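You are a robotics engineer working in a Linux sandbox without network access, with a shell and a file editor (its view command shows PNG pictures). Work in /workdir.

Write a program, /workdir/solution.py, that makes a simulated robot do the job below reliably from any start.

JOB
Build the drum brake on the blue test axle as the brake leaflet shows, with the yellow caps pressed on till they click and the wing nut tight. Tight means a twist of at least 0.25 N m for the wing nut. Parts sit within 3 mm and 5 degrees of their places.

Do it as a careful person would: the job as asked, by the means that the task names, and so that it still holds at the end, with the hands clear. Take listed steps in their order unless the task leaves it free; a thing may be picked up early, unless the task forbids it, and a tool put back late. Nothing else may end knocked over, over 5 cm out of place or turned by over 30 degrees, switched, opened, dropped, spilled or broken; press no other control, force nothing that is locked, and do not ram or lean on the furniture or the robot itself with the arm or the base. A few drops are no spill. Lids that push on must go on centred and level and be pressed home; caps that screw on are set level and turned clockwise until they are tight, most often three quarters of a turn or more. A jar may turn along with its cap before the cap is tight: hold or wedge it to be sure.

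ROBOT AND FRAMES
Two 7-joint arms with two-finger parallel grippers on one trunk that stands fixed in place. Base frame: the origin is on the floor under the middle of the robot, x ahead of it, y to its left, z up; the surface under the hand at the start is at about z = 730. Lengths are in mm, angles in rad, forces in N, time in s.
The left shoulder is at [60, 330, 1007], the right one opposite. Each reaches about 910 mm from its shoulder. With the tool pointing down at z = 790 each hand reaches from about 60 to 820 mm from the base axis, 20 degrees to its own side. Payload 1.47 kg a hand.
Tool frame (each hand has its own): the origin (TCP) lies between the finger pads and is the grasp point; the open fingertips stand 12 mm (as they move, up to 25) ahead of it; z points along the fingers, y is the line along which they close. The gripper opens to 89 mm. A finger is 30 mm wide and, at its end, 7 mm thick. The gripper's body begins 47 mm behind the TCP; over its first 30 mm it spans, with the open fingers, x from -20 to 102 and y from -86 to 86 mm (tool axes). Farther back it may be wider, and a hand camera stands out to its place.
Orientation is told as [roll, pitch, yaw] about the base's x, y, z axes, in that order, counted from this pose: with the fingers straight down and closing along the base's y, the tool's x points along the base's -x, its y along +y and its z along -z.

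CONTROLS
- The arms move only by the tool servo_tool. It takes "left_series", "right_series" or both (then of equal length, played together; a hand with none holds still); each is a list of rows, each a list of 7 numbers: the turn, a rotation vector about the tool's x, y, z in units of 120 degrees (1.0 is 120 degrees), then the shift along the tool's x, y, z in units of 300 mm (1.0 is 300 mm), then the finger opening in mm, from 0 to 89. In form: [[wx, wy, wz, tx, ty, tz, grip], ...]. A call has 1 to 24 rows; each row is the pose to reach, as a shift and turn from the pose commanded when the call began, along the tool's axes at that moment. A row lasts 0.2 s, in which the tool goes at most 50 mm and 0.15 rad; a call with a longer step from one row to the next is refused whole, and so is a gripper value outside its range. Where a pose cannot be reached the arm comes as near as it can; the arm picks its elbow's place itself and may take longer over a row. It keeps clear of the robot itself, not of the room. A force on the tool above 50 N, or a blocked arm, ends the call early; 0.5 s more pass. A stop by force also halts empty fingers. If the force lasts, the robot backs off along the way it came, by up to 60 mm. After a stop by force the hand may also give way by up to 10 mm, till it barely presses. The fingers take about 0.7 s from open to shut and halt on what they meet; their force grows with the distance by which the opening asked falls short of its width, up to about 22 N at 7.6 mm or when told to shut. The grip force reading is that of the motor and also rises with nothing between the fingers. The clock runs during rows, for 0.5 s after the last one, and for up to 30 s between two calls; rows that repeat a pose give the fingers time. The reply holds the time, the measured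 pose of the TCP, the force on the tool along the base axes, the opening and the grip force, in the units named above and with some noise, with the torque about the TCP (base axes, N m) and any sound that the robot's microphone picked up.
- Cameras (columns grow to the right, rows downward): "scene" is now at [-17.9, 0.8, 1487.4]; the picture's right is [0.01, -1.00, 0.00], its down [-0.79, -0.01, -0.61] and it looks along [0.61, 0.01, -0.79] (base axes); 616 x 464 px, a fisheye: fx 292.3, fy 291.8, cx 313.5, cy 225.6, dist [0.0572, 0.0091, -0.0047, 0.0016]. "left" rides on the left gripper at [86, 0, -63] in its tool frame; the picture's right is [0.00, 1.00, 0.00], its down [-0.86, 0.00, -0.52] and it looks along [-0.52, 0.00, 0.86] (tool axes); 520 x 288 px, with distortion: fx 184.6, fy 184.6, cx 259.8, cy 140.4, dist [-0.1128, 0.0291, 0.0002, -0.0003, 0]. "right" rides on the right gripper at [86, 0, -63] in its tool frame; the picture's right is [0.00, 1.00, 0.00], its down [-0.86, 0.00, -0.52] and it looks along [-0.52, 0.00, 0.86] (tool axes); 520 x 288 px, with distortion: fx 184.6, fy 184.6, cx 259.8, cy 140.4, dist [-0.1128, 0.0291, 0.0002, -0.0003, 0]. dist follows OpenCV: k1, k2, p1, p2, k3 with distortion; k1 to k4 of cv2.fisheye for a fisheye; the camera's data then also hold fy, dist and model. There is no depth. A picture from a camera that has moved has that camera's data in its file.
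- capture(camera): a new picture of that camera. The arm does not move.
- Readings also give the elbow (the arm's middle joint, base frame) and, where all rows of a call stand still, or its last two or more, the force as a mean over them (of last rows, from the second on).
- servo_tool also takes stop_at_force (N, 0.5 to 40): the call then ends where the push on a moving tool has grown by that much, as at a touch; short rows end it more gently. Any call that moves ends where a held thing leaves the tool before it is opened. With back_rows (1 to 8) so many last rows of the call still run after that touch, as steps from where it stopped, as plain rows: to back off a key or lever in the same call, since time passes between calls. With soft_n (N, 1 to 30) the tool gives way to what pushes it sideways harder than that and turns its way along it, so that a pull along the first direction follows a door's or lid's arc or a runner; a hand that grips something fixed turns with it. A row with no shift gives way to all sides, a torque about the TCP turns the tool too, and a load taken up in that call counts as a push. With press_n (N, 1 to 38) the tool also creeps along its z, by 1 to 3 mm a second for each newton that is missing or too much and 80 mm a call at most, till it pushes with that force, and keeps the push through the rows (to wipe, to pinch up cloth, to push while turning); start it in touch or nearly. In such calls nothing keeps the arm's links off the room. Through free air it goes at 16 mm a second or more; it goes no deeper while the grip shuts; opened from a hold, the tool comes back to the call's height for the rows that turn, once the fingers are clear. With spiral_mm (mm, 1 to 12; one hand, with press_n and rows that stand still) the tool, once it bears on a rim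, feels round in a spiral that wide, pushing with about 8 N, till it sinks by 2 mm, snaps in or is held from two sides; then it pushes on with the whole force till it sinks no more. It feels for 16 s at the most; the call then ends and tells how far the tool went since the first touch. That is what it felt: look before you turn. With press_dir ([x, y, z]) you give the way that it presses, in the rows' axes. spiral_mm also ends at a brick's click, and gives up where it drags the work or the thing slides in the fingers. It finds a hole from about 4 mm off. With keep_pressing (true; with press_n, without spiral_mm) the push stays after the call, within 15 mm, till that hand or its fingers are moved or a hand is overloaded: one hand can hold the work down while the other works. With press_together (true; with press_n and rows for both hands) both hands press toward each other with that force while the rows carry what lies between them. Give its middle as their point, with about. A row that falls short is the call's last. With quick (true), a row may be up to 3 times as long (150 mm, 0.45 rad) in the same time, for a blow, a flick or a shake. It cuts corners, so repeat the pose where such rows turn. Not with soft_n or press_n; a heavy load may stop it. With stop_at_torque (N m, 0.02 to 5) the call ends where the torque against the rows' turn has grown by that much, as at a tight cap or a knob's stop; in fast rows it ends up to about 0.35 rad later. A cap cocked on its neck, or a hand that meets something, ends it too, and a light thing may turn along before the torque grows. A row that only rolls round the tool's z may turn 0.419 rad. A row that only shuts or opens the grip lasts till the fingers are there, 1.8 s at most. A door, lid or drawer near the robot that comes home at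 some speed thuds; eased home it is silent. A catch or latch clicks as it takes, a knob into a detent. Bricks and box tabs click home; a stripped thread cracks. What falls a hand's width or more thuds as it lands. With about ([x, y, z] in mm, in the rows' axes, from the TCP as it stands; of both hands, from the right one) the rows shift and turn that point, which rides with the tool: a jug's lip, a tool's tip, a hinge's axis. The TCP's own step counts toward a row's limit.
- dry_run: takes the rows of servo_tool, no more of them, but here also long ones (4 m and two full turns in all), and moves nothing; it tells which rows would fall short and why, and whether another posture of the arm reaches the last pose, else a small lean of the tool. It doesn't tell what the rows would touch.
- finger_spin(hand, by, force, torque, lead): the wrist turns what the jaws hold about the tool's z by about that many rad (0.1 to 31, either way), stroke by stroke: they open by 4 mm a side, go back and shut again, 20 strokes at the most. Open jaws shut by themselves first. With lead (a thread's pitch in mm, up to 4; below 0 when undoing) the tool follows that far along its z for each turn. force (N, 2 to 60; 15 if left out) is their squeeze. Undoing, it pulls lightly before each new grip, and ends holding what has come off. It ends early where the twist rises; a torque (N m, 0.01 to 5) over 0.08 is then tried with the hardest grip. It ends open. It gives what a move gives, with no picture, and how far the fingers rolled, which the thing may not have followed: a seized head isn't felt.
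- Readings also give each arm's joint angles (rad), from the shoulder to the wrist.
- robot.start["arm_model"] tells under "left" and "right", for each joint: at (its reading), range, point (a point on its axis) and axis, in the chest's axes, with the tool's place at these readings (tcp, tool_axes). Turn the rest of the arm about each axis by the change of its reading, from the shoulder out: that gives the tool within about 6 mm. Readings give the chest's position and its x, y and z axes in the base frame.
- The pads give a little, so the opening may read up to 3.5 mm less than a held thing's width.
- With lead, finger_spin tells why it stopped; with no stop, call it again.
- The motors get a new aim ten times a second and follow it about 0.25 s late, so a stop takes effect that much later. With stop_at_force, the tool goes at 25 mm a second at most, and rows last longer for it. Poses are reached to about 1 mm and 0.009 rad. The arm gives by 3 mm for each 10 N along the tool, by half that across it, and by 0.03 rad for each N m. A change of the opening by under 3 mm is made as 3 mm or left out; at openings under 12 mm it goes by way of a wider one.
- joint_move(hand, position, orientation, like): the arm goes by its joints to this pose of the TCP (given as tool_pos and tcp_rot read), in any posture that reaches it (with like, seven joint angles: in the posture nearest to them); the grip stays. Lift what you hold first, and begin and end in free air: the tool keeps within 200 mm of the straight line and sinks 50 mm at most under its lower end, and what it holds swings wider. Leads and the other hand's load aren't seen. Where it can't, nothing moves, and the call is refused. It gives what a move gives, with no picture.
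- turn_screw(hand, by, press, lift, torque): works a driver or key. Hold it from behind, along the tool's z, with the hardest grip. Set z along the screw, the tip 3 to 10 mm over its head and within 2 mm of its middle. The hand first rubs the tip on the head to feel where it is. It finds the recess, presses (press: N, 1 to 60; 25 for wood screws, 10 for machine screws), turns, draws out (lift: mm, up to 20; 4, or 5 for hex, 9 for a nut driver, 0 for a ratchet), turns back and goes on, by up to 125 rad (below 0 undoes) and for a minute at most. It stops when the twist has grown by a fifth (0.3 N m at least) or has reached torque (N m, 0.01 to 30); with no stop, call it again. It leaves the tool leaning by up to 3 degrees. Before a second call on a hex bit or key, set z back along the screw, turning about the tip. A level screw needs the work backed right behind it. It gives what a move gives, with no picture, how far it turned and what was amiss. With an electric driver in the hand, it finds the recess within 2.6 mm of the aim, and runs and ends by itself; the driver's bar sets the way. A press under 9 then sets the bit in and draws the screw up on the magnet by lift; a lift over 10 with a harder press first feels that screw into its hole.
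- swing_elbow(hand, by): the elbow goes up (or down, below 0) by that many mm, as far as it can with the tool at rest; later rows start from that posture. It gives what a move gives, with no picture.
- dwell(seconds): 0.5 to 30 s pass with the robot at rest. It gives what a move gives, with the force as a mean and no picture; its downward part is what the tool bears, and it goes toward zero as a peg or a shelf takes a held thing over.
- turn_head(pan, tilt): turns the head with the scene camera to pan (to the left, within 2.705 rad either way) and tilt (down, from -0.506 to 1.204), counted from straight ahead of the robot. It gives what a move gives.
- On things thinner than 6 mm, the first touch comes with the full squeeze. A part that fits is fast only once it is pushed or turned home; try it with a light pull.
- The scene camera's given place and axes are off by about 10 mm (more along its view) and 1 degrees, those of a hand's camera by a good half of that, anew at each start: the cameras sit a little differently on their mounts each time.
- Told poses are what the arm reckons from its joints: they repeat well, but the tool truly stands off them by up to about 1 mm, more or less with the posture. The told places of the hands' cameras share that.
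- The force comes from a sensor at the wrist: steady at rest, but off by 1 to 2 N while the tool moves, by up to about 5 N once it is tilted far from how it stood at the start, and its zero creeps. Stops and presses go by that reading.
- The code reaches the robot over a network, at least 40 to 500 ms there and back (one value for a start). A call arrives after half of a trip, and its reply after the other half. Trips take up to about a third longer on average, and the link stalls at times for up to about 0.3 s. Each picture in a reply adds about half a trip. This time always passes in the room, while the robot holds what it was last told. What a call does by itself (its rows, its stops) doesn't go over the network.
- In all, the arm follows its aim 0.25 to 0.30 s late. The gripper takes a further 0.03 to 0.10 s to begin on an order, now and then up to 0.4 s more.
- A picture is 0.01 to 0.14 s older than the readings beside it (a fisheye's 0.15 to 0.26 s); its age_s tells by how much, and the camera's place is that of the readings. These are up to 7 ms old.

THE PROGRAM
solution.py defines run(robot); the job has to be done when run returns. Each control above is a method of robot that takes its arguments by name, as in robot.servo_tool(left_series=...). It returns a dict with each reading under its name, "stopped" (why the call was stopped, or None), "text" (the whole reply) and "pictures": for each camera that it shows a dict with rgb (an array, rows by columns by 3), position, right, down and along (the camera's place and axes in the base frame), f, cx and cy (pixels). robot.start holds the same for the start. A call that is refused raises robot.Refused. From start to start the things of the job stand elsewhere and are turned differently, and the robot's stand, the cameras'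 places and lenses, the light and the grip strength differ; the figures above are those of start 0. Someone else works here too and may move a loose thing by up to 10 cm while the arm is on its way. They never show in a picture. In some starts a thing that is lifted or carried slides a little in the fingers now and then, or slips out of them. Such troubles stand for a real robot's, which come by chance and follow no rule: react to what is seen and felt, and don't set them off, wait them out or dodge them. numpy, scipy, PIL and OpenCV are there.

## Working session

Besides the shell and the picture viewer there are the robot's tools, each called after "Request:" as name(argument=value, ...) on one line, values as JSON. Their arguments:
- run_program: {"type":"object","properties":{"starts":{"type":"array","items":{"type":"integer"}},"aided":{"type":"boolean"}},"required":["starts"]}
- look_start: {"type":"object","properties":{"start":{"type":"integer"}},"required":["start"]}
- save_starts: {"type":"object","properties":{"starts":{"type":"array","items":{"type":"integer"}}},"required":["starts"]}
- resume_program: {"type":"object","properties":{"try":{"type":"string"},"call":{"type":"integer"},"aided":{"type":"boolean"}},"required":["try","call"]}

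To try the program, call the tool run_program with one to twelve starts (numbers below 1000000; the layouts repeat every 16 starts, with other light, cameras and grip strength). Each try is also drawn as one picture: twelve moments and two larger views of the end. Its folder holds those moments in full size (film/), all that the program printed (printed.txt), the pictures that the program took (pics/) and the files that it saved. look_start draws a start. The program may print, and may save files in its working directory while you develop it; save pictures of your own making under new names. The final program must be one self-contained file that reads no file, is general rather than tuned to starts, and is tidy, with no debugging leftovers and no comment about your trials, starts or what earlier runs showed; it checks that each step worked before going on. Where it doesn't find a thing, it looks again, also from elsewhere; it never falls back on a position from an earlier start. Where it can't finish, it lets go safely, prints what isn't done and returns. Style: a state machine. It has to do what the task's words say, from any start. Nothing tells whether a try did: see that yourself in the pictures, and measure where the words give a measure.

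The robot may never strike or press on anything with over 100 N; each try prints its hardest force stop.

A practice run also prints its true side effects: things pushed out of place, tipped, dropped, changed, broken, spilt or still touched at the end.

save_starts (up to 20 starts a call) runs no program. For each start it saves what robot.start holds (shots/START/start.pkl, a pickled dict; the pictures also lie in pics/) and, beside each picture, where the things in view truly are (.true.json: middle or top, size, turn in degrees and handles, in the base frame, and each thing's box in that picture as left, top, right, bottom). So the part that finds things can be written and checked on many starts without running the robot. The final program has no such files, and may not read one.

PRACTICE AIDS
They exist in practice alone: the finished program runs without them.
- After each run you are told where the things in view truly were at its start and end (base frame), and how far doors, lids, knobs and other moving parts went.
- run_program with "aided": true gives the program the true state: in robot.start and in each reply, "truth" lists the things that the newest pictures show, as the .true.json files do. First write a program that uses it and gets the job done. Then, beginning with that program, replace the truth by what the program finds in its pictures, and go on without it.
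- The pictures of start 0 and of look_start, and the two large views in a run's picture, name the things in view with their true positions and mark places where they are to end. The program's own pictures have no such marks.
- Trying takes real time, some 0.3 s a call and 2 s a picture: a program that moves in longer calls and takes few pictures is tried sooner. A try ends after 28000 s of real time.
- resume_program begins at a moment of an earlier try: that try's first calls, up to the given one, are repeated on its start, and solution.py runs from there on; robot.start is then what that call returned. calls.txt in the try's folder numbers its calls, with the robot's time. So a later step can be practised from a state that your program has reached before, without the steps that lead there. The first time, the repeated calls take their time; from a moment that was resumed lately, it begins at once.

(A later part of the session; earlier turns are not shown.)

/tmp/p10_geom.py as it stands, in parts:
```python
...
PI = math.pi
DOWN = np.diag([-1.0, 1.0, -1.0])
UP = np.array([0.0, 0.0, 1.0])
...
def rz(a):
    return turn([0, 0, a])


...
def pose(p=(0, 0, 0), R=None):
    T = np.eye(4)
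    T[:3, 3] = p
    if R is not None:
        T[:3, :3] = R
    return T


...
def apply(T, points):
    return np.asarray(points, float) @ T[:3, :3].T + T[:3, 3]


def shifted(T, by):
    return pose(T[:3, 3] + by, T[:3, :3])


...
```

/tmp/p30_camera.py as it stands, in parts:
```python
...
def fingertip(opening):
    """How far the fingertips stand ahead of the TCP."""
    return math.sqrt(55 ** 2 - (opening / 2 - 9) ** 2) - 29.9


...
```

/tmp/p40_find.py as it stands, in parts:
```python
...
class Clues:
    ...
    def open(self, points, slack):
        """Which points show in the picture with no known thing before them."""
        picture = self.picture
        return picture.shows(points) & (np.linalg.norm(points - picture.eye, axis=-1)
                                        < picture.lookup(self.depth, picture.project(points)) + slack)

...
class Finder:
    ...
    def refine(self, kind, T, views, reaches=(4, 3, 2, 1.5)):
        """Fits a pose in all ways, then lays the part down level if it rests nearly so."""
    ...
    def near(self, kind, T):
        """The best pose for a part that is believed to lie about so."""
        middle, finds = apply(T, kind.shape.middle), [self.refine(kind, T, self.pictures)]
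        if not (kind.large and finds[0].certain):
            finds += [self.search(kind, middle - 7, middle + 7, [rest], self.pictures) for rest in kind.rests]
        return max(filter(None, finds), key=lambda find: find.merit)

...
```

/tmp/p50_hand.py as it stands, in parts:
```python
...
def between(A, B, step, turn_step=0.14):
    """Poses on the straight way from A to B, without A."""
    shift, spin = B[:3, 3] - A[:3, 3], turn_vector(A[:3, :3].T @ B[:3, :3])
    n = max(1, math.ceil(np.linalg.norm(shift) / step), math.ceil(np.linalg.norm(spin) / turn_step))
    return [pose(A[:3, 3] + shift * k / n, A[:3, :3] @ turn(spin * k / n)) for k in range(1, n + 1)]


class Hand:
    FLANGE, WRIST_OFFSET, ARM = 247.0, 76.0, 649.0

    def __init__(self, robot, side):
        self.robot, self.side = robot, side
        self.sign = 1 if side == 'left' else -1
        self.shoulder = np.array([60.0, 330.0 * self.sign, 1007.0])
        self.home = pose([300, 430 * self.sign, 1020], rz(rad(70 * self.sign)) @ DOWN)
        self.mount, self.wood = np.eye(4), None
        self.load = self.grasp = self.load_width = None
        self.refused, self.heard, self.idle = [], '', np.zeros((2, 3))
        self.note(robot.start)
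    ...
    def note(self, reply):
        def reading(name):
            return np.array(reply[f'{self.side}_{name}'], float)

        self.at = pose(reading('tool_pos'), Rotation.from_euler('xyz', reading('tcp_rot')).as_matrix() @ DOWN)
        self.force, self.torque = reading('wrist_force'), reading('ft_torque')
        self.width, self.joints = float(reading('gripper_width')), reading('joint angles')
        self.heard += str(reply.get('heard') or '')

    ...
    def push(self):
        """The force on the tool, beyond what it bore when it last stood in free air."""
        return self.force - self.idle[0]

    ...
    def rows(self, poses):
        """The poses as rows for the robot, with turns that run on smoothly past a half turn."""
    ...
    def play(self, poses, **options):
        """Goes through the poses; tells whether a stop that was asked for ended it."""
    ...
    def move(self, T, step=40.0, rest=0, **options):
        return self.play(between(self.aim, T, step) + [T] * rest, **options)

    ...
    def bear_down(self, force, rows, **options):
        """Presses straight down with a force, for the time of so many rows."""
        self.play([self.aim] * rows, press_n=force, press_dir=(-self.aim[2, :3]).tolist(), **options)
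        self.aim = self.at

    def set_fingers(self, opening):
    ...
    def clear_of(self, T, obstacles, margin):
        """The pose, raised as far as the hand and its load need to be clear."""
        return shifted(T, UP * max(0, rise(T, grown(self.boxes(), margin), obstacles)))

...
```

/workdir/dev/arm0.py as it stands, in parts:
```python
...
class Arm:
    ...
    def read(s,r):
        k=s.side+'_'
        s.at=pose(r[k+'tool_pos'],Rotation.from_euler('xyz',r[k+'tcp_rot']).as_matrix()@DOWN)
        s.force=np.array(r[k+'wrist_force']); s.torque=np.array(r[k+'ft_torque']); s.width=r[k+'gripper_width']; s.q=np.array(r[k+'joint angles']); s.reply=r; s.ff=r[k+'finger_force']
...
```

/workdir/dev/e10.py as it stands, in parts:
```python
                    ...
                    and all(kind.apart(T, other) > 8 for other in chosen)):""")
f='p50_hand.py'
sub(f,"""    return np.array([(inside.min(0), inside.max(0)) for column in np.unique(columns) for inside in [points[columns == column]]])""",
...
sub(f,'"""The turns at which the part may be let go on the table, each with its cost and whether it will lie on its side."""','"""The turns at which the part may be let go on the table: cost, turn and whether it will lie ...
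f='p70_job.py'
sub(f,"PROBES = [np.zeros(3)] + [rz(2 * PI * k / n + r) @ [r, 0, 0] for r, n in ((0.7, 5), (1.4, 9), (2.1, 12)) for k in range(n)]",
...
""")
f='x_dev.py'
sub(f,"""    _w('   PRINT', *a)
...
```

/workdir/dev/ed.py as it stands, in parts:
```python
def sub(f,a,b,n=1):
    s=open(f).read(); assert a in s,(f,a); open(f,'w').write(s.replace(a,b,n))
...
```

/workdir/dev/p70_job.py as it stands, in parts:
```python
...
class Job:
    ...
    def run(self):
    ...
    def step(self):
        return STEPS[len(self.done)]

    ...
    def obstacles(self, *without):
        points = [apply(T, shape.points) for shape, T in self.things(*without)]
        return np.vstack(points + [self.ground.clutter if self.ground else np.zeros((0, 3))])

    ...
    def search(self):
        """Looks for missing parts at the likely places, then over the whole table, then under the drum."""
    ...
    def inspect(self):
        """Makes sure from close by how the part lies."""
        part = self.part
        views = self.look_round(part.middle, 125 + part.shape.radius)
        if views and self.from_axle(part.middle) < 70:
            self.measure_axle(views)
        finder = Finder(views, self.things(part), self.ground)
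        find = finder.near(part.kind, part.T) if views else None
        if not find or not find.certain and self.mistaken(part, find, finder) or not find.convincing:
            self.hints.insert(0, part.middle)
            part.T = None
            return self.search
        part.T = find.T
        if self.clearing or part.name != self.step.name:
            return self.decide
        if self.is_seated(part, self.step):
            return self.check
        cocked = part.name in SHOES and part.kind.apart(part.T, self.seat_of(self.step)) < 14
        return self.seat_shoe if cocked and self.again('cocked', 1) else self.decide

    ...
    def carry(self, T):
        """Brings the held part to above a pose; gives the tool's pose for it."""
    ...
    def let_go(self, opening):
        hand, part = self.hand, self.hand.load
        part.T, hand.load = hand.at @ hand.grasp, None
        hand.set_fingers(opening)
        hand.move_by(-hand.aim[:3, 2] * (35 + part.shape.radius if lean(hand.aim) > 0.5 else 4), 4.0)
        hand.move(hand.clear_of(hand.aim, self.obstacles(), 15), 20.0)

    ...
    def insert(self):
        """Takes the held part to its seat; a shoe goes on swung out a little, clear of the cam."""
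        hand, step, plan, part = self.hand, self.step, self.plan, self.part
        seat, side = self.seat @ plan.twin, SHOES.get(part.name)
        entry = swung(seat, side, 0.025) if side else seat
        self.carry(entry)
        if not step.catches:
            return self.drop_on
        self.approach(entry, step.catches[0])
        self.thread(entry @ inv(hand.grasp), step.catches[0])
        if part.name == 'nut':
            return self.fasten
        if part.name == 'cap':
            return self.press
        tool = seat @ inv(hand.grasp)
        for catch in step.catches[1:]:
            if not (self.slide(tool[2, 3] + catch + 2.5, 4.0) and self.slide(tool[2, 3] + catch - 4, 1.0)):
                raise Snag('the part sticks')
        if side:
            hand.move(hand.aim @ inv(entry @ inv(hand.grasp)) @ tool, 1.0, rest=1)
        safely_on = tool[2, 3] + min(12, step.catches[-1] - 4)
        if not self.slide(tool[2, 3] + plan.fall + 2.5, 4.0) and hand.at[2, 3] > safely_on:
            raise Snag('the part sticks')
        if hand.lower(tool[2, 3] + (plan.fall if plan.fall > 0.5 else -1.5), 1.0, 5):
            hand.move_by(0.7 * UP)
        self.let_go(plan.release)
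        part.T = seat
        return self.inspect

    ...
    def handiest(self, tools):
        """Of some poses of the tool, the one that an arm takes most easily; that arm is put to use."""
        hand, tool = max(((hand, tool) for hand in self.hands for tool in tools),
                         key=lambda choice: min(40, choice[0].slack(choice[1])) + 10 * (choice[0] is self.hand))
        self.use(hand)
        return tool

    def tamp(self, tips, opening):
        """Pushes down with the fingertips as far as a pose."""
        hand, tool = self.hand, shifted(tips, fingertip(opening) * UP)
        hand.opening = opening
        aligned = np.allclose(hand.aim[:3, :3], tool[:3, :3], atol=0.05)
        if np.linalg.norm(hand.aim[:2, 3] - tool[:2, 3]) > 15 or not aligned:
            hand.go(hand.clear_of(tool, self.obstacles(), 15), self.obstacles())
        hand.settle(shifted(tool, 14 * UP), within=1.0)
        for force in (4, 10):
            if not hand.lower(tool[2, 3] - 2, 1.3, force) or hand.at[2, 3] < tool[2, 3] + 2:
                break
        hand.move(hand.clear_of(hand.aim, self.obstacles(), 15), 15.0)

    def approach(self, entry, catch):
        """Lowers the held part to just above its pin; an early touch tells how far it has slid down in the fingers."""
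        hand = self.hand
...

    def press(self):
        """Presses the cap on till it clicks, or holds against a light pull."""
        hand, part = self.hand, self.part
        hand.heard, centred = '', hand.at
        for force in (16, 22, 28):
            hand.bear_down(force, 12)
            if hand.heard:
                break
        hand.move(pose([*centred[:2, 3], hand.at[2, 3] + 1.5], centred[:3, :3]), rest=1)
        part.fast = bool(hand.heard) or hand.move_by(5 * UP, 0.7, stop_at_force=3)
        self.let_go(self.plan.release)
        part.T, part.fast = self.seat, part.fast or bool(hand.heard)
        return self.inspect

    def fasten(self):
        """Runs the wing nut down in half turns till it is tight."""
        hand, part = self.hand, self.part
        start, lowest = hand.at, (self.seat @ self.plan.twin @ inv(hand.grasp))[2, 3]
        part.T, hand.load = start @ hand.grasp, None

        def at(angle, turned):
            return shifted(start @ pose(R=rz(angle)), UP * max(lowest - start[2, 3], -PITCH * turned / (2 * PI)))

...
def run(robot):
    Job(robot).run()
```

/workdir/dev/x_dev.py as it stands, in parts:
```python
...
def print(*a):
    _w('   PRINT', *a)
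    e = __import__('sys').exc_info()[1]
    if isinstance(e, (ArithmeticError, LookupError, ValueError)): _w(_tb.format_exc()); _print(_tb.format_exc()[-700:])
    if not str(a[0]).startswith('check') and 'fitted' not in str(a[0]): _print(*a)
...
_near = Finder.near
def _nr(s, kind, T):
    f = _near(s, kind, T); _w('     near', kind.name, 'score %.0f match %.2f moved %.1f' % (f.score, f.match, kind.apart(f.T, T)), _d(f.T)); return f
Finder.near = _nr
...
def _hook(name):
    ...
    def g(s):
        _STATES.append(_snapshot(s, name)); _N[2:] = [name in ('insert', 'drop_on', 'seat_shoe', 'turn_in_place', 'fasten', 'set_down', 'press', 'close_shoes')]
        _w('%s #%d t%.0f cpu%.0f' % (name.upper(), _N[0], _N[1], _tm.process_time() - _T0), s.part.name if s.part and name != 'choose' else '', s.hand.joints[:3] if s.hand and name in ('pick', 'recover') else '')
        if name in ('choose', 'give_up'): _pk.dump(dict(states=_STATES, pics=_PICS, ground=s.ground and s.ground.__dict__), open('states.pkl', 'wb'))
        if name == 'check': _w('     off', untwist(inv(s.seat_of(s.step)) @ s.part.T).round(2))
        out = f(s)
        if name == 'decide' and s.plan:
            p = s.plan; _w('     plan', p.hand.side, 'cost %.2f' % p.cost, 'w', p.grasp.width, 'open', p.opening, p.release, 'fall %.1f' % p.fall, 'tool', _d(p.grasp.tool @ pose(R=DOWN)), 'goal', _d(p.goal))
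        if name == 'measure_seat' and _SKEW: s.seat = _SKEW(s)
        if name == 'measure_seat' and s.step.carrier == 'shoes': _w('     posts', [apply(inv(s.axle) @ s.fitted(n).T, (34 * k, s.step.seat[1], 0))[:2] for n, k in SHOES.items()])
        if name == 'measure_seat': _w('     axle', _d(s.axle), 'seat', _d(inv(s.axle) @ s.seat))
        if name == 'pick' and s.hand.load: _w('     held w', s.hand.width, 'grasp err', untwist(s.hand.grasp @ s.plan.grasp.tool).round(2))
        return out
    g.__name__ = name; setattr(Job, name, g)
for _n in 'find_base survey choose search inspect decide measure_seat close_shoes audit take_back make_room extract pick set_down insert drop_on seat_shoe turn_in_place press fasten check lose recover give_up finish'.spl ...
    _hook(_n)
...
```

```bash
cd /workdir/dev; sed -n '/^INSERT #747/,/^CHECK/p' /workdir/runs/042_start413/trace.txt | grep -v "pic \|cloud" | cut -c1-190 | head -100
```

```text
INSERT #747 t1062 cpu141 cap 
     #749 {} 18 [-12.2  42.4 137. ] F [0.1 0.1 0. ] M [ 0. 20. 10.] w 14.9   
     regrasp [ 0. -0.  0. -0.  0.  0.]
     #751 {} 2 [-12.1  42.6 137. ] F [ 0.2 -0.1  0.1] M [20. 30. 10.] w 14.9   
     #752 {'stop_at_force': 6} 8 [-12.1  42.7 107.5] F [-0.2 -0.2  0.1] M [ 20. -40.   0.] w 14.9   
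     #753 {'stop_at_force': 3.5} 8 [-11.6  42.8  98.2] F [-0.1  0.1 -0.2] M [-20. -20.   0.] w 14.9   
     #754 {} 2 [-11.7  43.   98.4] F [ 0.1  0.1 -0.2] M [-20.  10.   0.] w 14.9   
     #755 {} 2 [-12.9  41.9  98.4] F [ 0.1  0.1 -0.2] M [-10.  10.   0.] w 14.9   
     #756 {} 2 [-12.7  41.8  97.4] F [ 0.4 -0.1 -0.2] M [20. 60.  0.] w 14.9   
     #757 {} 2 [-11.9  42.9  98.7] F [-0.2  0.   0. ] M [  0. -30.   0.] w 14.9   
     #758 {'stop_at_force': 3.5} 9 [-13.   42.6  93.7] F [-1.5  0.   1.7] M [10. 40.  0.] w 14.9 stopped in row 9 (right hand): the force  
     #759 {'press_n': 8, 'spiral_mm': 4} 3 [-14.1  42.6  86.7] F [-1.4 -0.8  2.7] M [-40. 130.   0.] w 14.9 stopped in row 3 (right hand): it sank a snap ): it sank and bears again, or is he
PRESS #759 t1087 cpu141 cap 
     #760 {'press_n': 16} 12 [-14.5  43.5  84.8] F [-6.8 -4.7 16. ] M [-50. 270.   0.] w 15.2   
     #761 {'press_n': 22} 12 [-15.1  43.8  82.9] F [-7.9 -5.2 22.2] M [-90. 370. -20.] w 15.2   
     #762 {'press_n': 28} 12 [-15.2  44.1  82.4] F [-10.6  -7.1  27.7] M [-170.  440.  -10.] w 15.2   
     #763 {} 2 [-15.2  44.   82.5] F [-7.5 -4.5 24.7] M [-100.  370.    0.] w 15.2   
     #764 {'stop_at_force': 3} 8 [-15.3  43.8  82.7] F [-3.4 -1.5 15.8] M [-30. 240.   0.] w 15.2   
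     #765 {} 3 [-15.   42.8  84. ] F [0.3 0.  0.1] M [-10.  40.   0.] w 24.1   
     #766 {} 1 [-15.7  43.   80.5] F [1.  1.5 4.4] M [130.  70. -30.] w 24.4   
     #767 {} 3 [-14.1  41.1 131. ] F [ 0.  -0.3 -0.2] M [ 40. -10.   0.] w 24.1   
INSPECT #767 t1105 cpu141 cap 
     near cap score 522 match 0.79 moved 0.9 [502.2  12.6 789.8][-0.   0.   0.5]
DECIDE #778 t1118 cpu142 cap 
     plan right cost 0.40 w 14.6 open 23.6 24.6 fall 0.0 tool [ 0.   0.  27.6][ 0.  0. 75.] goal None
MEASURE_SEAT #778 t1118 cpu144 cap 
     swing_elbow 782 right None [0.794, 0.52, -0.141, 1.59, 0.073, 1.031, 2.471] [198.9, -199.1, 1234.9] [528.5, 48.0, 881.6] [0.9, -0.2, -0.4] 
     axle [460.5  -0.  729.8][  0.   -0.  -89.8] seat [-12.5  41.9  60. ][-0.   0.  -0.4]
PICK #790 t1136 cpu145 cap [ 0.8   0.35 -0.15]
     held w 14.9 grasp err [ 0.15  0.07  0.05  0.    0.   -0.01]
EXTRACT #810 t1159 cpu145 cap 
INSERT #811 t1160 cpu145 cap 
     #813 {} 8 [-13.   41.6 132.1] F [-0.4  0.   0.1] M [  0. -70. -10.] w 0.0 stopped in row 3 (right hand): the held   
LOSE #813 t1161 cpu145 cap 
   PRINT the cap slipped out
SEARCH #814 t1162 cpu145 cap 
CHOOSE #826 t1177 cpu146  
AUDIT #826 t1177 cpu146 cap 
CHOOSE #826 t1177 cpu146  
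INSPECT #826 t1177 cpu146 cap 
     near cap score 518 match 0.70 moved 0.5 [503.   12.7 789.6][-0.   0.   0.4]
DECIDE #835 t1187 cpu146 cap 
     plan right cost 0.40 w 14.6 open 23.6 24.6 fall 0.0 tool [ 0.   0.  27.6][ 0.  0. 75.] goal None
MEASURE_SEAT #835 t1187 cpu149 cap 
     axle [460.3  -0.  729.7][  0.   -0.  -89.8] seat [-12.5  42.4  60. ][-0.   0.  -0.3]
PICK #846 t1204 cpu149 cap [ 1.05  0.37 -0.43]
     held w 14.9 grasp err [-0.51 -0.    0.62  0.   -0.   -0.  ]
EXTRACT #863 t1223 cpu149 cap 
INSERT #864 t1224 cpu149 cap 
     #866 {} 8 [-11.8  42.  137. ] F [ 0.1 -0.1 -0.4] M [20. 20.  0.] w 15.2  pop 
     regrasp [ 3.48  0.02  3.8   0.   -0.15 -0.  ]
     #868 {} 3 [-15.3  43.5 137.2] F [ 0.4 -0.2 -0.2] M [ 30.  70. -30.] w 15.2   
     #869 {'stop_at_force': 6} 7 [-15.4  43.5 112.2] F [-0.3  0.3 -0.5] M [-60. -60.   0.] w 15.2   
     #870 {'stop_at_force': 3.5} 8 [-15.7  42.9 102.4] F [-0.1  0.  -0.2] M [-10. -30.   0.] w 15.2   
     #871 {} 2 [-15.6  43.  102.5] F [-0.2  0.1 -0.2] M [-20. -40.   0.] w 15.2   
     #872 {'stop_at_force': 3.5} 9 [-15.9  43.   95.9] F [-0.2  0.2  0.5] M [10.  0. 10.] w 15.2   
PRESS #872 t1236 cpu150 cap 
     #873 {'press_n': 16} 12 [-17.5  44.6  89.7] F [-5.  -2.8 16.5] M [-90. 230.   0.] w 14.9   
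     #874 {'press_n': 22} 12 [-17.6  45.5  88.5] F [-6.5 -4.  23.1] M [-110.  320.   10.] w 14.9   
     #875 {'press_n': 28} 12 [-17.6  45.8  88.2] F [-8.4 -5.5 28.4] M [-120.  390.    0.] w 14.9   
     #876 {} 2 [-17.4  45.4  88.4] F [-1.6 -0.6 23. ] M [-30. 170. -10.] w 14.9   
     #877 {'stop_at_force': 3} 8 [-16.9  44.1  89.5] F [-3.4 -1.4  3.4] M [ 10. 110. -30.] w 14.9 stopped in row 6 (right hand): the force snap 
     #878 {} 3 [-17.2  43.1  90. ] F [ 0.   0.  -0.2] M [-20. -10.   0.] w 24.8   
     #879 {} 2 [-17.3  46.   92.7] F [0.1 0.6 0.4] M [-90.  20.   0.] w 24.8   
     #880 {} 3 [-17.5  44.6 143.7] F [ 0.5  0.1 -0.1] M [-20.  80. -10.] w 24.8   
INSPECT #880 t1254 cpu150 cap 
     near cap score 565 match 0.73 moved 1.0 [501.8  12.8 790.1][0.  0.  0.2]
CHECK #889 t1267 cpu150 cap 
```

```bash
cd /workdir/dev; cat > st3.py <<'E'
import glob,re,sys
pat=sys.argv[1:] or ['03[4569]','04[1-9]','05?','06?']
for f in sorted(sum([glob.glob('/workdir/runs/%s_*/trace.txt'%p) for p in pat],[])):
    L=open(f).read().split('\n'); run=f.split('/')[3]
    for i,l in enumerate(L):
        if re.match(r'INSERT .* cap',l):
            out=[]
            for x in L[i+1:i+70]:
                if x.startswith(('INSPECT','RECOVER','LOSE')): break
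                m=re.search(r'#\d+ (\{.*\}) \d+ \[(.*?)\] F \[(.*?)\] M \[(.*?)\] w (\S+)(.*)',x)
                if x.startswith('PRESS'): out.append('|')
                if 'regrasp' in x:
                    v=[float(a) for a in re.findall(r'-?\d+\.\d*',x)]
                    if max(map(abs,v))>0.5: out.append('RG%.1f,%.1f,%.2f'%(v[0],v[2],v[4]))
                if not m: continue
                z=float(m.group(2).split()[2]); F=[float(a) for a in m.group(3).split()]
                s=re.findall(r'\b(snap|pop|click|thud)\b',m.group(6))
                if 'press_n' in m.group(1): out.append('%s%.0f:z%.1f,s%.0f'%('SP' if 'spiral' in m.group(1) else 'P',F[2],z,(F[0]**2+F[1]**2)**.5))
                elif '|' in out and "'stop_at_force': 3}" in m.group(1): out.append('pull%.0f%s'%(F[2],'stop' if 'stopped' in m.group(6) else ''))
                elif s and '|' in out: out.append('w%s'%m.group(5))
                out+= [a.upper() for a in s]
            nxt=[x.split()[0] for x in L[i+1:i+400] if x[:1].isupper() and x.split()[0] not in('PRESS','INSPECT')][0]
            print(run.replace('_start',' '),*out,'' if nxt=='CHECK' else nxt)
E
timeout 100 python3 st3.py
```

```text
034 288 | P17:z84.0,s9 SNAP 
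034 288 | P16:z84.8,s4 SNAP 
034 289 | P17:z84.2,s4 SNAP 
034 289 SP3:z88.6,s1 | P17:z85.4,s8 SNAP 
034 291 | P16:z84.9,s5 P22:z84.6,s8 P29:z84.3,s10 pull15 DECIDE
034 291 | P15:z84.8,s5 SNAP 
034 291 | P15:z85.0,s5 SNAP 
034 293 | P14:z83.3,s3 SNAP 
034 293 | P15:z84.1,s3 SNAP 
034 298 | P15:z85.6,s5 SNAP 
034 298 | P15:z84.9,s5 SNAP 
034 299 | P16:z85.3,s6 SNAP 
034 299 | P16:z83.6,s4 SNAP 
034 302 | P15:z85.2,s5 SNAP 
034 302 | P15:z85.8,s6 SNAP 
035 306 | P15:z85.3,s6 SNAP 
035 306 | P17:z85.3,s6 SNAP 
035 307 | P15:z85.3,s5 SNAP 
035 307 | P15:z85.2,s4 SNAP 
035 308 | P15:z84.2,s7 SNAP 
035 308 | P16:z85.1,s7 SNAP 
035 311 | P16:z84.9,s5 SNAP 
035 311 | P17:z85.6,s8 SNAP 
035 312 | P18:z84.6,s8 SNAP 
035 312 | P18:z84.3,s6 SNAP 
035 314 | P16:z84.4,s8 SNAP 
035 314 | P15:z84.4,s3 SNAP 
035 315 | P16:z83.9,s5 SNAP 
035 315 | P16:z83.7,s5 SNAP 
036 322 | P16:z83.2,s6 SNAP 
036 322 | P16:z82.4,s5 SNAP 
036 328 | P17:z84.6,s5 SNAP 
036 328 | P16:z85.2,s5 SNAP 
036 329 | P16:z84.3,s6 SNAP 
036 329 | P16:z87.2,s5 SNAP 
036 333 | P16:z85.7,s4 SNAP 
036 333 | P16:z83.1,s4 SNAP 
036 335 | P15:z85.2,s6 SNAP 
036 335 | P16:z85.4,s6 SNAP 
039 322 | P16:z83.6,s3 SNAP 
039 322 | P16:z83.5,s4 SNAP 
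039 326 | P15:z86.2,s5 SNAP 
039 326 | P16:z85.2,s5 SNAP 
039 332 | P15:z85.8,s7 SNAP 
039 332 | P16:z85.2,s5 SNAP 
039 333 | P15:z82.9,s5 SNAP 
039 333 | P16:z84.5,s5 SNAP 
039 340 | P16:z84.7,s4 SNAP 
039 340 | P18:z84.4,s7 SNAP 
039 342 | P17:z85.3,s6 SNAP 
039 342 | P17:z85.1,s5 SNAP 
039 343 | P15:z85.0,s5 SNAP 
039 343 SP3:z87.4,s2 SNAP | P16:z86.1,s9 P22:z85.3,s11 P27:z84.2,s13 pull16 DECIDE
039 343 POP | P15:z85.1,s6 SNAP 
041 400 | P15:z86.1,s6 SNAP 
041 400 | P15:z86.4,s7 SNAP 
041 401 | P16:z85.1,s5 SNAP 
041 401 | P18:z85.7,s4 SNAP 
041 402 | P16:z84.7,s7 SNAP 
041 402 | P15:z85.0,s5 SNAP 
041 403 | P16:z85.8,s5 SNAP 
041 403 | P16:z86.1,s7 SNAP 
041 404 | P17:z83.0,s4 SNAP 
041 404 | P17:z82.4,s6 SNAP 
041 405 | P16:z85.1,s6 SNAP 
041 405 | P16:z85.8,s5 SNAP 
041 406 RG3.4,8.4,-0.16 | P15:z84.8,s7 SNAP 
041 406 | P15:z85.8,s4 SNAP 
041 407 | P15:z85.5,s7 SNAP 
041 407 | P17:z85.7,s5 SNAP 
042 408 | P17:z84.6,s6 SNAP 
042 408 | P16:z84.7,s6 SNAP 
042 409 | P16:z83.9,s3 SNAP 
042 409 | P15:z86.3,s7 SNAP 
042 410 | P16:z84.2,s5 SNAP 
042 410 RG1.8,3.0,-0.08 | P14:z88.4,s7 SNAP DECIDE
042 410 SP1:z85.3,s2 SNAP | P14:z83.8,s7 P20:z81.0,s10 P27:z76.9,s14 pull15 DECIDE
042 410 POP RG0.4,4.0,-0.02 | P14:z90.8,s6 P20:z89.9,s9 P27:z89.0,s13 pull3stop 
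042 411 | P15:z85.4,s7 SNAP 
042 411 | P15:z84.7,s7 SNAP 
042 412 | P16:z85.9,s7 SNAP 
042 412 | P16:z85.7,s6 SNAP 
042 413 | P16:z84.5,s4 SNAP 
042 413 SP3:z86.7,s2 SNAP | P16:z84.8,s8 P22:z82.9,s9 P28:z82.4,s13 pull16 DECIDE
042 413 LOSE
042 413 POP RG3.5,3.8,-0.15 | P16:z89.7,s6 P23:z88.5,s8 P28:z88.2,s10 pull3stop SNAP 
042 414 | P15:z86.3,s4 SNAP 
042 414 | P16:z86.4,s4 SNAP 
042 415 | P17:z84.9,s8 SNAP 
042 415 | P15:z85.3,s5 SNAP 
```

```bash
cd /workdir/dev; sed -n '/^class Find/,$p' p40_find.py; cat res.py
```

```text
class Find(namedtuple('Find', 'score match kind T')):
    @property
    def convincing(self):
        return self.match > 0.42 and self.score > 12 * self.kind.shape.radius

    @property
    def certain(self):
        return self.match > (0.72 if self.kind.large else 0.62)

    @property
    def merit(self):
        return max(self.score, 0) * self.match


class Finder:
    """Tells where parts lie, from a set of pictures."""
    LEVELS = TABLE + np.array([3, 8, 13, 19, 26, 34, 41, 50, 59, 68, 80, 93])

    def __init__(self, pictures, things, ground):
        self.pictures, self.things, self.ground = pictures, things, ground
        self.known = np.vstack([apply(T, shape.skin[0]) for shape, T in things])
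        self.clues = cache(lambda picture: Clues(picture, things, ground))

    def clouds(self, low, high):
        """Clouds of points in a stretch of the table that most views show as something new, each with its tones."""
        xy = level_grid(low, high, 3.0)
        points = np.stack([at_height(xy, z) for z in self.LEVELS], 2)
        under = np.full(xy.shape[:2], TABLE)
        cells = np.rint((self.known[:, :2] - low) / 3).astype(int)
        inside = ((cells >= 0) & (cells < under.shape)).all(1)
        np.maximum.at(under, tuple(cells[inside].T), self.known[inside, 2])
        over = ndimage.binary_dilation(self.ground.table, iterations=6) & ~self.ground.foreign
        ceiling = ndimage.maximum_filter(under, 7) + 42
        room = self.ground.lookup(over, xy)[..., None] & (self.LEVELS < ceiling[..., None])
        seen, odd = np.zeros((2, *room.shape, len(FAMILIES)))
        for picture in self.pictures:
            near = room & (np.linalg.norm(xy - picture.eye[:2], axis=2) < 0.95 * (picture.eye[2] - TABLE))[..., None]
            if near.any():
                clues, pixels = self.clues(picture), picture.project(points[near])
                shown = (clues.open(points[near], 3) & picture.lookup(clues.valid, pixels))[:, None]
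                murky = np.outer(picture.lookup(clues.murky, pixels), [family is GREYS for family in FAMILIES])
                seen[near] += shown & ~murky
                odd[near] += shown & picture.lookup(clues.odd, pixels)
        found = []
        for family, filled in zip(FAMILIES, np.moveaxis((odd >= 2) & (odd > 0.6 * seen), 3, 0)):
            labels = ndimage.label(ndimage.binary_dilation(filled.any(2)))[0]
            found += [(points[filled & (labels == number)[..., None]], family) for number in range(1, labels.max() + 1)]
        return sorted((entry for entry in found if len(entry[0]) >= 8), key=lambda entry: -len(entry[0]))

    def judge(self, kind, T, views, others):
        """Scores a pose, after raising it out of whatever it has sunk into."""
        T = shifted(T, UP * max(0, (grounded(kind.shape, T, others) - T)[2, 3] - 1))
        score, met, length = sum(self.clues(view).weigh(kind.shape, T) for view in views)
        return Find(score / len(views), met / max(length, 30), kind, T)

    def refine(self, kind, T, views, reaches=(4, 3, 2, 1.5)):
        """Fits a pose in all ways, then lays the part down level if it rests nearly so."""
        shape, middle = kind.shape, apply(T, kind.shape.middle)
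        others = [(other, at) for other, at in self.things
                  if np.linalg.norm(apply(at, other.middle) - middle) < other.radius + shape.radius + 40]
        T = fit(shape, T, views, [3, 3, 3, 0.15, 0.15, 0.15], others, reaches)
        free = self.judge(kind, T, views, others)
        R = kind.levelled(T[:3, :3])
        if np.abs((shape.skin[0] - shape.middle) @ (R - T[:3, :3]).T).max() > 6:
            return free
        T = pose(apply(T, shape.middle) - R @ shape.middle, R)
        T = fit(shape, T, views, [2, 2, 2, 1e-4, 1e-4, 0.1], others, (2, 1.5))
        level = self.judge(kind, T, views, others)
        return level if level.score > free.score - 0.06 * abs(free.score) else free

    def tip(self, kind, T, views):
        """Tips a rough pose for as long as that fits better, as the part may lean on something."""
        shape = kind.shape
        R, middle = T[:3, :3], apply(T, shape.middle)
        angle = min(0.25, 5 / shape.radius)
        for _ in range(4):
            turns = [R] + [turn(sign * angle * axis) @ R for axis in np.eye(3) for sign in (-1, 1)]
            places = middle + np.mgrid[-3:3.1:1.5, -3:3.1:1.5, -3:3.1:1.5].reshape(3, -1).T
            scores = sum(self.clues(view).scan(shape, turns, places) for view in views)
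            scores[1:] -= 0.02 * abs(scores.max())
            best, place = np.unravel_index(scores.argmax(), scores.shape)
            R, middle = turns[best], places[place]
            if best == 0:
                break
        return pose(middle - R @ shape.middle, R)

    def search(self, kind, low, high, rests, views=None):
        """The best pose for a part whose middle lies between two corners."""
        shape, trials = kind.shape, []
        tiles = np.maximum(1, np.rint((high - low)[:2] / 40)).astype(int)
        size = (high - low)[:2] / tiles
        for tile in np.ndindex(*tiles):
            xy = level_grid(low[:2] + size * tile, low[:2] + size * tile + size, 2.2 + shape.radius / 40).reshape(-1, 2)
            close = np.linalg.norm(self.known[:, :2] - xy.mean(0), axis=1) < size.max() / 2 + 0.6 * shape.radius
            under = self.known[close, 2]
            for rest in rests:
                turns, depth = kind.headings(rest), kind.depth(rest)
                floors = np.arange(TABLE, min(under.max(initial=TABLE) + 2, max(high[2] - depth, TABLE + 1)), 4.0)
                floors = floors[floors + depth > min(low[2], floors[-1] + depth - 1)]
                places = np.vstack([at_height(xy, floor + depth) for floor in floors])
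                shown = views or best_views(self.pictures, places.mean(0), 4)
                if shown:
                    scores = sum(self.clues(view).scan(shape, turns, places) for view in shown) / len(shown)
                    for k in np.argsort(-scores.max(1))[:3]:
                        T = pose(places[scores[k].argmax()] - turns[k] @ shape.middle, turns[k])
                        trials.append((scores[k].max(), T))
        trials, chosen = sorted(trials, key=lambda trial: -trial[0]), []
        for score, T in trials:
            if (len(chosen) < 3 and score > 0.7 * max(trials[0][0], 1)
                    and all(kind.apart(T, other) > 8 for other in chosen)):
                chosen.append(T)
        finds = [self.refine(kind, self.tip(kind, T, shown), shown) for T in chosen
                 for shown in [views or best_views(self.pictures, apply(T, shape.middle), 4)] if shown]
        return max(finds, key=lambda find: find.score, default=None)

    def near(self, kind, T):
        """The best pose for a part that is believed to lie about so."""
        middle, finds = apply(T, kind.shape.middle), [self.refine(kind, T, self.pictures)]
        if not (kind.large and finds[0].certain):
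            finds += [self.search(kind, middle - 7, middle + 7, [rest], self.pictures) for rest in kind.rests]
        return max(filter(None, finds), key=lambda find: find.merit)

    def explain(self, cloud, kinds):
        """The likeliest part in a cloud.  Small kinds wait while a large one may be in it."""
        low, high = cloud.min(0), cloud.max(0)
        span, finds = np.linalg.norm((high - low)[:2]), []
        kinds = [kind for kind in kinds if span > 0.8 * kind.shape.radius - 8
                 and len(cloud) > np.sort(kind.shape.high - kind.shape.low)[1:].prod() / 40]
        kinds = [kind for kind in kinds if kind.large and span > 80] or kinds
        for rests in (slice(1), slice(1, None)):
            for kind in kinds:
                play = np.maximum((high - low) / 2 - 0.6 * kind.shape.radius, 6 + 0.15 * kind.shape.radius)
                finds.append(self.search(kind, (low + high) / 2 - play, (low + high) / 2 + play, kind.rests[rests]))
            finds = sorted(filter(None, finds), key=lambda find: -find.merit)
            if finds and finds[0].kind.large and finds[0].match > 0.62:
                break
        return finds
# res.py TRY CALL [state] [extra.py]: builds solution.py so that it goes on from a snapshot of that try
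import sys,pickle,zlib,base64,glob,os
run=glob.glob('/workdir/runs/%s*'%sys.argv[1])[0]; call=int(sys.argv[2])
d=pickle.load(open(run+'/states.pkl','rb'))
c=[s for s in d['states'] if s['call']<=call and s['state']==(sys.argv[3] if len(sys.argv)>3 else 'choose')][-1]
print(c['state'],c['call'],c['steps'])
g=d['ground']; g={k:v for k,v in g.items() if k not in('bare','redness')}
blob=base64.b64encode(zlib.compress(pickle.dumps(dict(snap=c,ground=g,call=call)),9)).decode()
open('x_resume.py','w').write('\nimport zlib as _z, base64 as _b\n_RESUME = _pk.loads(_z.decompress(_b.b64decode(%r)))\n'%blob+(open(sys.argv[4]).read() if len(sys.argv)>4 else ''))
os.system('sh mk.sh x_resume.py')
```

```bash
cd /workdir/dev; python3 - <<'E'
from ed import *
sub('p40_find.py','''    def near(self, kind, T):
        """The best pose for a part that is believed to lie about so."""
        middle, finds = apply(T, kind.shape.middle), [self.refine(kind, T, self.pictures)]
        if not (kind.large and finds[0].certain):
            finds += [self.search(kind, middle - 7, middle + 7, [rest], self.pictures) for rest in kind.rests]
''','''    def near(self, kind, T, upright=False):
        """The best pose for a part that is believed to lie about so."""
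        middle, finds = apply(T, kind.shape.middle), [self.refine(kind, T, self.pictures)]
        if not (kind.large and finds[0].certain):
            rests = kind.rests[:1] if upright else kind.rests
            finds += [self.search(kind, middle - 7, middle + 7, [rest], self.pictures) for rest in rests]
''')
sub('p70_job.py','find = finder.near(part.kind, part.T) if views else None','find = finder.near(part.kind, part.T, upright=part.fast) if views else None')
sub('x_dev.py','''def _nr(s, kind, T):
    f = _near(s, kind, T);''','''def _nr(s, kind, T, **k):
    f = _near(s, kind, T, **k);''')
sub('x_dev.py',"'set_down', 'press', 'close_shoes')","'set_down', 'press', 'push_cap', 'close_shoes')")
sub('x_dev.py',"turn_in_place press fasten","turn_in_place press push_cap fasten")
sub('p50_hand.py',"self.heard += str(reply.get('heard') or '')","self.heard = str(reply.get('heard') or self.heard)")
sub('p50_hand.py','''    FLANGE, WRIST_OFFSET, ARM = 247.0, 76.0, 649.0
''','''    FLANGE, WRIST_OFFSET, ARM = 247.0, 76.0, 649.0
    STIFFNESS = 1.7
''')
sub('p50_hand.py','''        """Presses straight down with a force, for the time of so many rows."""
        self.play([self.aim] * rows, press_n=force, press_dir=(-self.aim[2, :3]).tolist(), **options)
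        self.aim = self.at
''','''        """Presses straight down with a force for the time of so many rows, then eases off."""
        start = self.at
        self.play([self.aim] * rows, press_n=force, press_dir=(-self.aim[2, :3]).tolist(), **options)
        self.aim = shifted(self.at, -UP * self.push[2] / self.STIFFNESS)
        if self.push[2] > 6:
            place = self.at if 'spiral_mm' in options else start
            self.move(pose([*place[:2, 3], self.at[2, 3] - 1], place[:3, :3]), 3.0, rest=1)
''')
between('p70_job.py','    def press(self):','    def fasten(self):','''    def press(self):
        """Presses the held cap on and listens for its click."""
        hand, part = self.hand, self.part
        hand.bear_down(16, 12)
        self.let_go(self.plan.release)
        part.T, part.fast = self.seat, 'snap' in hand.heard
        return self.inspect if part.fast else self.push_cap

    def push_cap(self):
        """Presses a cap that has not clicked in the grip, with the shut fingertips on its top."""
        top = self.seat @ pose(self.part.shape.high[2] * UP)
        self.tamp(self.handiest([top @ pose(R=rz(yaw) @ DOWN) for yaw in (0, PI)]), 0.0, (16, 22, 28))
        self.part.fast = 'snap' in self.hand.heard
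        return self.inspect

''')
sub('p70_job.py','''    def tamp(self, tips, opening):
        """Pushes down with the fingertips as far as a pose."""
        hand, tool = self.hand, shifted(tips, fingertip(opening) * UP)
        hand.opening = opening
''','''    def tamp(self, tips, opening, click_forces=()):
        """Pushes down with the fingertips as far as a pose, and there with each of the forces till it clicks."""
        hand, tool = self.hand, shifted(tips, fingertip(opening) * UP)
        hand.opening, hand.heard = opening, ''
''')
sub('p70_job.py','''                break
        hand.move(hand.clear_of(hand.aim, self.obstacles(), 15), 15.0)

    def approach''','''                break
        for force in click_forces:
            if 'snap' not in hand.heard and abs(hand.at[2, 3] - tool[2, 3]) < 4:
                hand.bear_down(force, 10)
        hand.move(hand.clear_of(hand.aim, self.obstacles(), 15), 15.0)

    def approach''')
sub('p70_job.py','''        self.carry(entry)
        if not step.catches:''','''        self.carry(entry)
        hand.heard = ''
        if not step.catches:''')
E
python3 lint.py; grep -n "def fingertip" -A22 p10_geom.py p30_camera.py p50_hand.py p20_parts.py | head -60; grep -n "^INSERT.*cap\|^INSPECT.*cap" /workdir/runs/042_start41[03]/trace.txt /workdir/runs/042_start408/trace.txt | head -30
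```

```text
unused: []
local limbs ['step', 'eye']
local tones ['layer']
p30_camera.py:13:def fingertip(opening):
p30_camera.py-14-    """How far the fingertips stand ahead of the TCP."""
p30_camera.py-15-    return math.sqrt(55 ** 2 - (opening / 2 - 9) ** 2) - 29.9
p30_camera.py-16-
p30_camera.py-17-
p30_camera.py-18-def finger_boxes(opening):
p30_camera.py-19-    tip, pad = fingertip(opening), opening / 2
p30_camera.py-20-    layers = ((15, 0, 6.5, 0, 8), (16, 0, 13.3, 8, 41), (16, 0, 20, 41, 48), (16, 0, 27, 48, 55),
p30_camera.py-21-              (18, -5, 34, 55, 58), (18, -5, 41, 58, 75))
p30_camera.py-22-    return np.array([[(-x, min(side * (pad + y0), side * (pad + y1)), tip - z1),
p30_camera.py-23-                      (x, max(side * (pad + y0), side * (pad + y1)), tip - z0)]
p30_camera.py-24-                     for x, y0, y1, z0, z1 in layers for side in (-1, 1)])
p30_camera.py-25-
p30_camera.py-26-
p30_camera.py-27-BODY_BOXES = np.array([[(-24, -52, -77), (30, 52, -46.5)], [(30, -24, -110), (104, 24, -62)],
p30_camera.py-28-                       [(-54, -55, -150), (70, 55, -77)], [(-85, -85, -300), (85, 85, -150)],
p30_camera.py-29-                       [(-121, -121, -300), (121, 121, -235)]], float)
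p30_camera.py-30-
p30_camera.py-31-
p30_camera.py-32-def box_corners(boxes):
p30_camera.py-33-    return np.stack([boxes[:, [i, j, k], [0, 1, 2]] for i in (0, 1) for j in (0, 1) for k in (0, 1)], 1)
p30_camera.py-34-
p30_camera.py-35-
/workdir/runs/042_start410/trace.txt:478:INSPECT #711 t920 cpu147 cap 
/workdir/runs/042_start410/trace.txt:496:INSERT #751 t963 cpu151 cap 
/workdir/runs/042_start410/trace.txt:510:INSPECT #763 t981 cpu151 cap 
/workdir/runs/042_start410/trace.txt:519:INSPECT #775 t1001 cpu152 cap 
/workdir/runs/042_start410/trace.txt:538:INSERT #815 t1049 cpu156 cap 
/workdir/runs/042_start410/trace.txt:552:INSPECT #827 t1067 cpu157 cap 
/workdir/runs/042_start410/trace.txt:577:INSPECT #868 t1129 cpu166 cap 
/workdir/runs/042_start410/trace.txt:595:INSERT #905 t1171 cpu168 cap 
/workdir/runs/042_start410/trace.txt:615:INSPECT #923 t1205 cpu168 cap 
/workdir/runs/042_start410/trace.txt:633:INSERT #963 t1248 cpu172 cap 
/workdir/runs/042_start410/trace.txt:651:INSPECT #979 t1275 cpu172 cap 
/workdir/runs/042_start413/trace.txt:61:INSPECT #112 t128 cpu90 cap 
/workdir/runs/042_start413/trace.txt:431:INSPECT #649 t929 cpu132 cap 
/workdir/runs/042_start413/trace.txt:449:INSERT #688 t978 cpu136 cap 
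/workdir/runs/042_start413/trace.txt:463:INSPECT #700 t997 cpu136 cap 
/workdir/runs/042_start413/trace.txt:472:INSPECT #709 t1013 cpu137 cap 
/workdir/runs/042_start413/trace.txt:490:INSERT #747 t1062 cpu141 cap 
/workdir/runs/042_start413/trace.txt:512:INSPECT #767 t1105 cpu141 cap 
/workdir/runs/042_start413/trace.txt:531:INSERT #811 t1160 cpu145 cap 
/workdir/runs/042_start413/trace.txt:544:INSPECT #826 t1177 cpu146 cap 
/workdir/runs/042_start413/trace.txt:562:INSERT #864 t1224 cpu149 cap 
/workdir/runs/042_start413/trace.txt:580:INSPECT #880 t1254 cpu150 cap 
/workdir/runs/042_start408/trace.txt:53:INSPECT #108 t146 cpu75 cap 
/workdir/runs/042_start408/trace.txt:438:INSPECT #676 t1124 cpu127 cap 
/workdir/runs/042_start408/trace.txt:456:INSERT #712 t1178 cpu131 cap 
/workdir/runs/042_start408/trace.txt:470:INSPECT #724 t1201 cpu131 cap 
/workdir/runs/042_start408/trace.txt:479:INSPECT #733 t1219 cpu132 cap 
/workdir/runs/042_start408/trace.txt:497:INSERT #773 t1280 cpu135 cap 
/workdir/runs/042_start408/trace.txt:513:INSPECT #787 t1307 cpu136 cap 
```

```bash
cd /workdir/dev; for r in 409 411 412 415; do echo == $r; sed -n '/^DECIDE .*drum/,/drum fitted/p' /workdir/runs/042_start$r/trace.txt | grep "plan\|near drum\|regrasp\|^[A-Z]\|held\|off \|stopped" | cut -c1-170; done
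```

```text
== 409
DECIDE #853 t1095 cpu131 drum 
     plan left cost 0.07 w 29.8 open 43.8 39.8 fall 0.0 tool [ 0.   0.  64.8][  0.   0. 144.] goal None
MEASURE_SEAT #853 t1095 cpu132 drum 
PICK #863 t1104 cpu132 drum [ 0.5   0.56 -0.14]
     held w 27.6 grasp err [ 0.13 -0.04  0.24 -0.    0.    0.  ]
EXTRACT #883 t1123 cpu133 drum 
INSERT #883 t1123 cpu133 drum 
     regrasp [ 0.   -0.   -0.    0.    0.    0.02]
INSPECT #900 t1148 cpu133 drum 
     near drum score 19196 match 0.77 moved 4.5 [609.5 101.6 769.3][-0.   0.  50.9]
DECIDE #909 t1161 cpu134 drum 
     plan left cost 0.01 w 29.8 open 43.8 39.8 fall 0.0 tool [ 0.   0.  64.8][  0.   0. 180.] goal None
MEASURE_SEAT #909 t1161 cpu135 drum 
PICK #920 t1172 cpu136 drum [ 0.4   0.54 -0.03]
     held w 29.4 grasp err [-0.46 -0.04  0.72 -0.   -0.    0.  ]
TURN_IN_PLACE #937 t1187 cpu136 drum 
INSPECT #941 t1192 cpu136 drum 
     near drum score 18042 match 0.77 moved 1.6 [608.9 101.2 769.1][ 0.  0. 54.]
CHECK #950 t1203 cpu137 drum 
     off [-0.15 -0.51 -0.18  0.    0.    2.51]
== 411
DECIDE #805 t1205 cpu112 drum 
     plan left cost 0.00 w 29.8 open 43.8 39.8 fall 0.0 tool [ 0.   0.  64.8][  0.   0. 162.] goal None
MEASURE_SEAT #805 t1205 cpu113 drum 
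PICK #815 t1216 cpu113 drum [0.01 0.32 0.5 ]
     held w 28.4 grasp err [-0.39 -0.08  0.01 -0.    0.    0.  ]
EXTRACT #832 t1235 cpu113 drum 
INSERT #832 t1235 cpu113 drum 
     regrasp [-0.   -0.    0.   -0.    0.   -0.01]
INSPECT #847 t1260 cpu114 drum 
     near drum score 19388 match 0.80 moved 4.0 [509.4 100.5 769.7][  0.    0.  -14.8]
DECIDE #856 t1276 cpu115 drum 
     plan left cost 0.01 w 29.8 open 43.8 39.8 fall 0.0 tool [ 0.   0.  64.8][  0.   0. -72.] goal None
MEASURE_SEAT #856 t1276 cpu116 drum 
PICK #866 t1285 cpu116 drum [0.14 0.25 0.33]
     held w 27.6 grasp err [-0.14 -0.04 -0.17 -0.   -0.   -0.  ]
TURN_IN_PLACE #886 t1307 cpu116 drum 
INSPECT #890 t1312 cpu116 drum 
     near drum score 18657 match 0.77 moved 5.1 [508.7 100.2 769.6][  0.    0.  -22.2]
DECIDE #899 t1325 cpu117 drum 
     plan left cost 0.01 w 29.8 open 43.8 39.8 fall 0.0 tool [ 0.   0.  64.8][  0.   0. -54.] goal None
MEASURE_SEAT #899 t1325 cpu118 drum 
PICK #910 t1341 cpu118 drum [0.27 0.24 0.2 ]
     held w 29.5 grasp err [-0.46 -0.06 -0.04 -0.    0.   -0.  ]
TURN_IN_PLACE #927 t1360 cpu119 drum 
INSPECT #931 t1365 cpu119 drum 
     near drum score 19129 match 0.79 moved 0.8 [508.6 100.3 769.6][  0.    0.  -17.9]
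CHECK #940 t1378 cpu119 drum 
     off [ 0.   -0.64 -0.03 -0.    0.    1.25]
== 412
DECIDE #852 t1148 cpu127 drum 
     plan left cost 0.03 w 29.8 open 43.8 39.8 fall 0.0 tool [ 0.   0.  64.8][   0.    0. -126.] goal None
MEASURE_SEAT #852 t1148 cpu128 drum 
PICK #862 t1158 cpu128 drum [0.4  0.56 0.21]
     held w 27.6 grasp err [-0.03  0.06 -0.28  0.    0.   -0.  ]
EXTRACT #879 t1174 cpu129 drum 
INSERT #879 t1174 cpu129 drum 
     regrasp [-0. -0.  0.  0.  0. -0.]
     #890 {'stop_at_force': 5} 5 [ -0.3   0.1 105.5] F [ 1.9 -0.5  1.9] M [-10. -10.  10.] w 27.6 stopped in row 5 (left hand): the force   
INSPECT #894 t1198 cpu129 drum 
     near drum score 20054 match 0.79 moved 6.0 [558.8   1.4 769.4][  0.   -0.  -13.4]
DECIDE #903 t1208 cpu130 drum 
     plan left cost 0.01 w 29.8 open 43.8 39.8 fall 0.0 tool [ 0.   0.  64.8][ 0.  0. 90.] goal None
MEASURE_SEAT #903 t1208 cpu131 drum 
PICK #914 t1220 cpu131 drum [0.45 0.56 0.18]
     held w 27.6 grasp err [-0.32  0.06 -0.04  0.    0.   -0.  ]
TURN_IN_PLACE #931 t1236 cpu132 drum 
INSPECT #935 t1241 cpu132 drum 
     near drum score 20251 match 0.77 moved 5.1 [558.7   1.4 769.2][ -0.    0.  -22.1]
DECIDE #944 t1252 cpu132 drum 
     plan left cost 0.01 w 29.8 open 43.8 39.8 fall 0.0 tool [ 0.   0.  64.8][   0.    0. -126.] goal None
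MEASURE_SEAT #944 t1252 cpu133 drum 
PICK #954 t1262 cpu133 drum [ 0.68  0.56 -0.13]
     held w 27.6 grasp err [ 0.08 -0.1  -0.28 -0.   -0.   -0.  ]
TURN_IN_PLACE #971 t1279 cpu134 drum 
INSPECT #975 t1284 cpu134 drum 
     near drum score 19872 match 0.77 moved 5.7 [558.7   1.4 769.5][  0.    0.  -13.5]
DECIDE #984 t1296 cpu135 drum 
     plan left cost 0.01 w 29.8 open 43.8 39.8 fall 0.0 tool [ 0.   0.  64.8][  0.   0. -72.] goal None
MEASURE_SEAT #984 t1296 cpu136 drum 
PICK #994 t1306 cpu136 drum [ 0.6   0.52 -0.04]
     held w 29.6 grasp err [ 0.06 -0.08 -0.37 -0.   -0.   -0.  ]
TURN_IN_PLACE #1011 t1322 cpu136 drum 
INSPECT #1015 t1327 cpu136 drum 
     near drum score 19163 match 0.77 moved 1.2 [558.7   1.3 769.6][  0.    0.  -17.5]
CHECK #1024 t1339 cpu137 drum 
     off [-0.65 -0.44  0.03 -0.    0.    1.26]
== 415
DECIDE #877 t1522 cpu112 drum 
     plan left cost 0.04 w 29.8 open 43.8 39.8 fall 0.0 tool [ 0.   0.  64.8][   0.    0. -108.] goal None
MEASURE_SEAT #877 t1522 cpu113 drum 
PICK #887 t1535 cpu113 drum [ 1.01  0.55 -0.39]
     held w 27.8 grasp err [-0.58 -0.04 -0.16 -0.    0.    0.  ]
EXTRACT #906 t1561 cpu113 drum 
INSERT #906 t1561 cpu113 drum 
     regrasp [-0.   -0.   -0.    0.   -0.   -0.01]
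     #920 {'stop_at_force': 5} 5 [ -1.    0.2 105.9] F [ 0.2 -0.2  1.1] M [-40. -10.  10.] w 27.8 stopped in row 5 (left hand): the force   
INSPECT #924 t1595 cpu114 drum 
     near drum score 19110 match 0.81 moved 4.6 [510.6 -49.8 769.9][  0.   0. -14.]
DECIDE #937 t1620 cpu115 drum 
     plan right cost 0.01 w 29.8 open 43.8 39.8 fall 0.0 tool [ 0.   0.  64.8][  0.   0. 108.] goal None
MEASURE_SEAT #937 t1620 cpu116 drum 
PICK #947 t1635 cpu116 drum [0.48 0.33 0.06]
     held w 27.8 grasp err [-0.45  0.1   0.25  0.01 -0.   -0.  ]
TURN_IN_PLACE #965 t1661 cpu116 drum 
INSPECT #969 t1668 cpu116 drum 
     near drum score 20381 match 0.79 moved 5.4 [510.9 -49.4 770.2][  0.    0.  -21.9]
DECIDE #978 t1683 cpu117 drum 
     plan right cost 0.01 w 29.8 open 43.8 39.8 fall 0.0 tool [ 0.   0.  64.8][  0.   0. 144.] goal None
MEASURE_SEAT #978 t1683 cpu119 drum 
PICK #989 t1702 cpu119 drum [0.52 0.34 0.02]
     held w 29.6 grasp err [-0.37  0.1  -0.51  0.01 -0.    0.  ]
TURN_IN_PLACE #1006 t1725 cpu119 drum 
INSPECT #1010 t1731 cpu119 drum 
     near drum score 19256 match 0.78 moved 0.9 [510.7 -49.7 770.3][ -0.    0.  -17.7]
CHECK #1019 t1746 cpu120 drum 
     off [-0.37  0.16  0.28 -0.    0.    1.25]
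```

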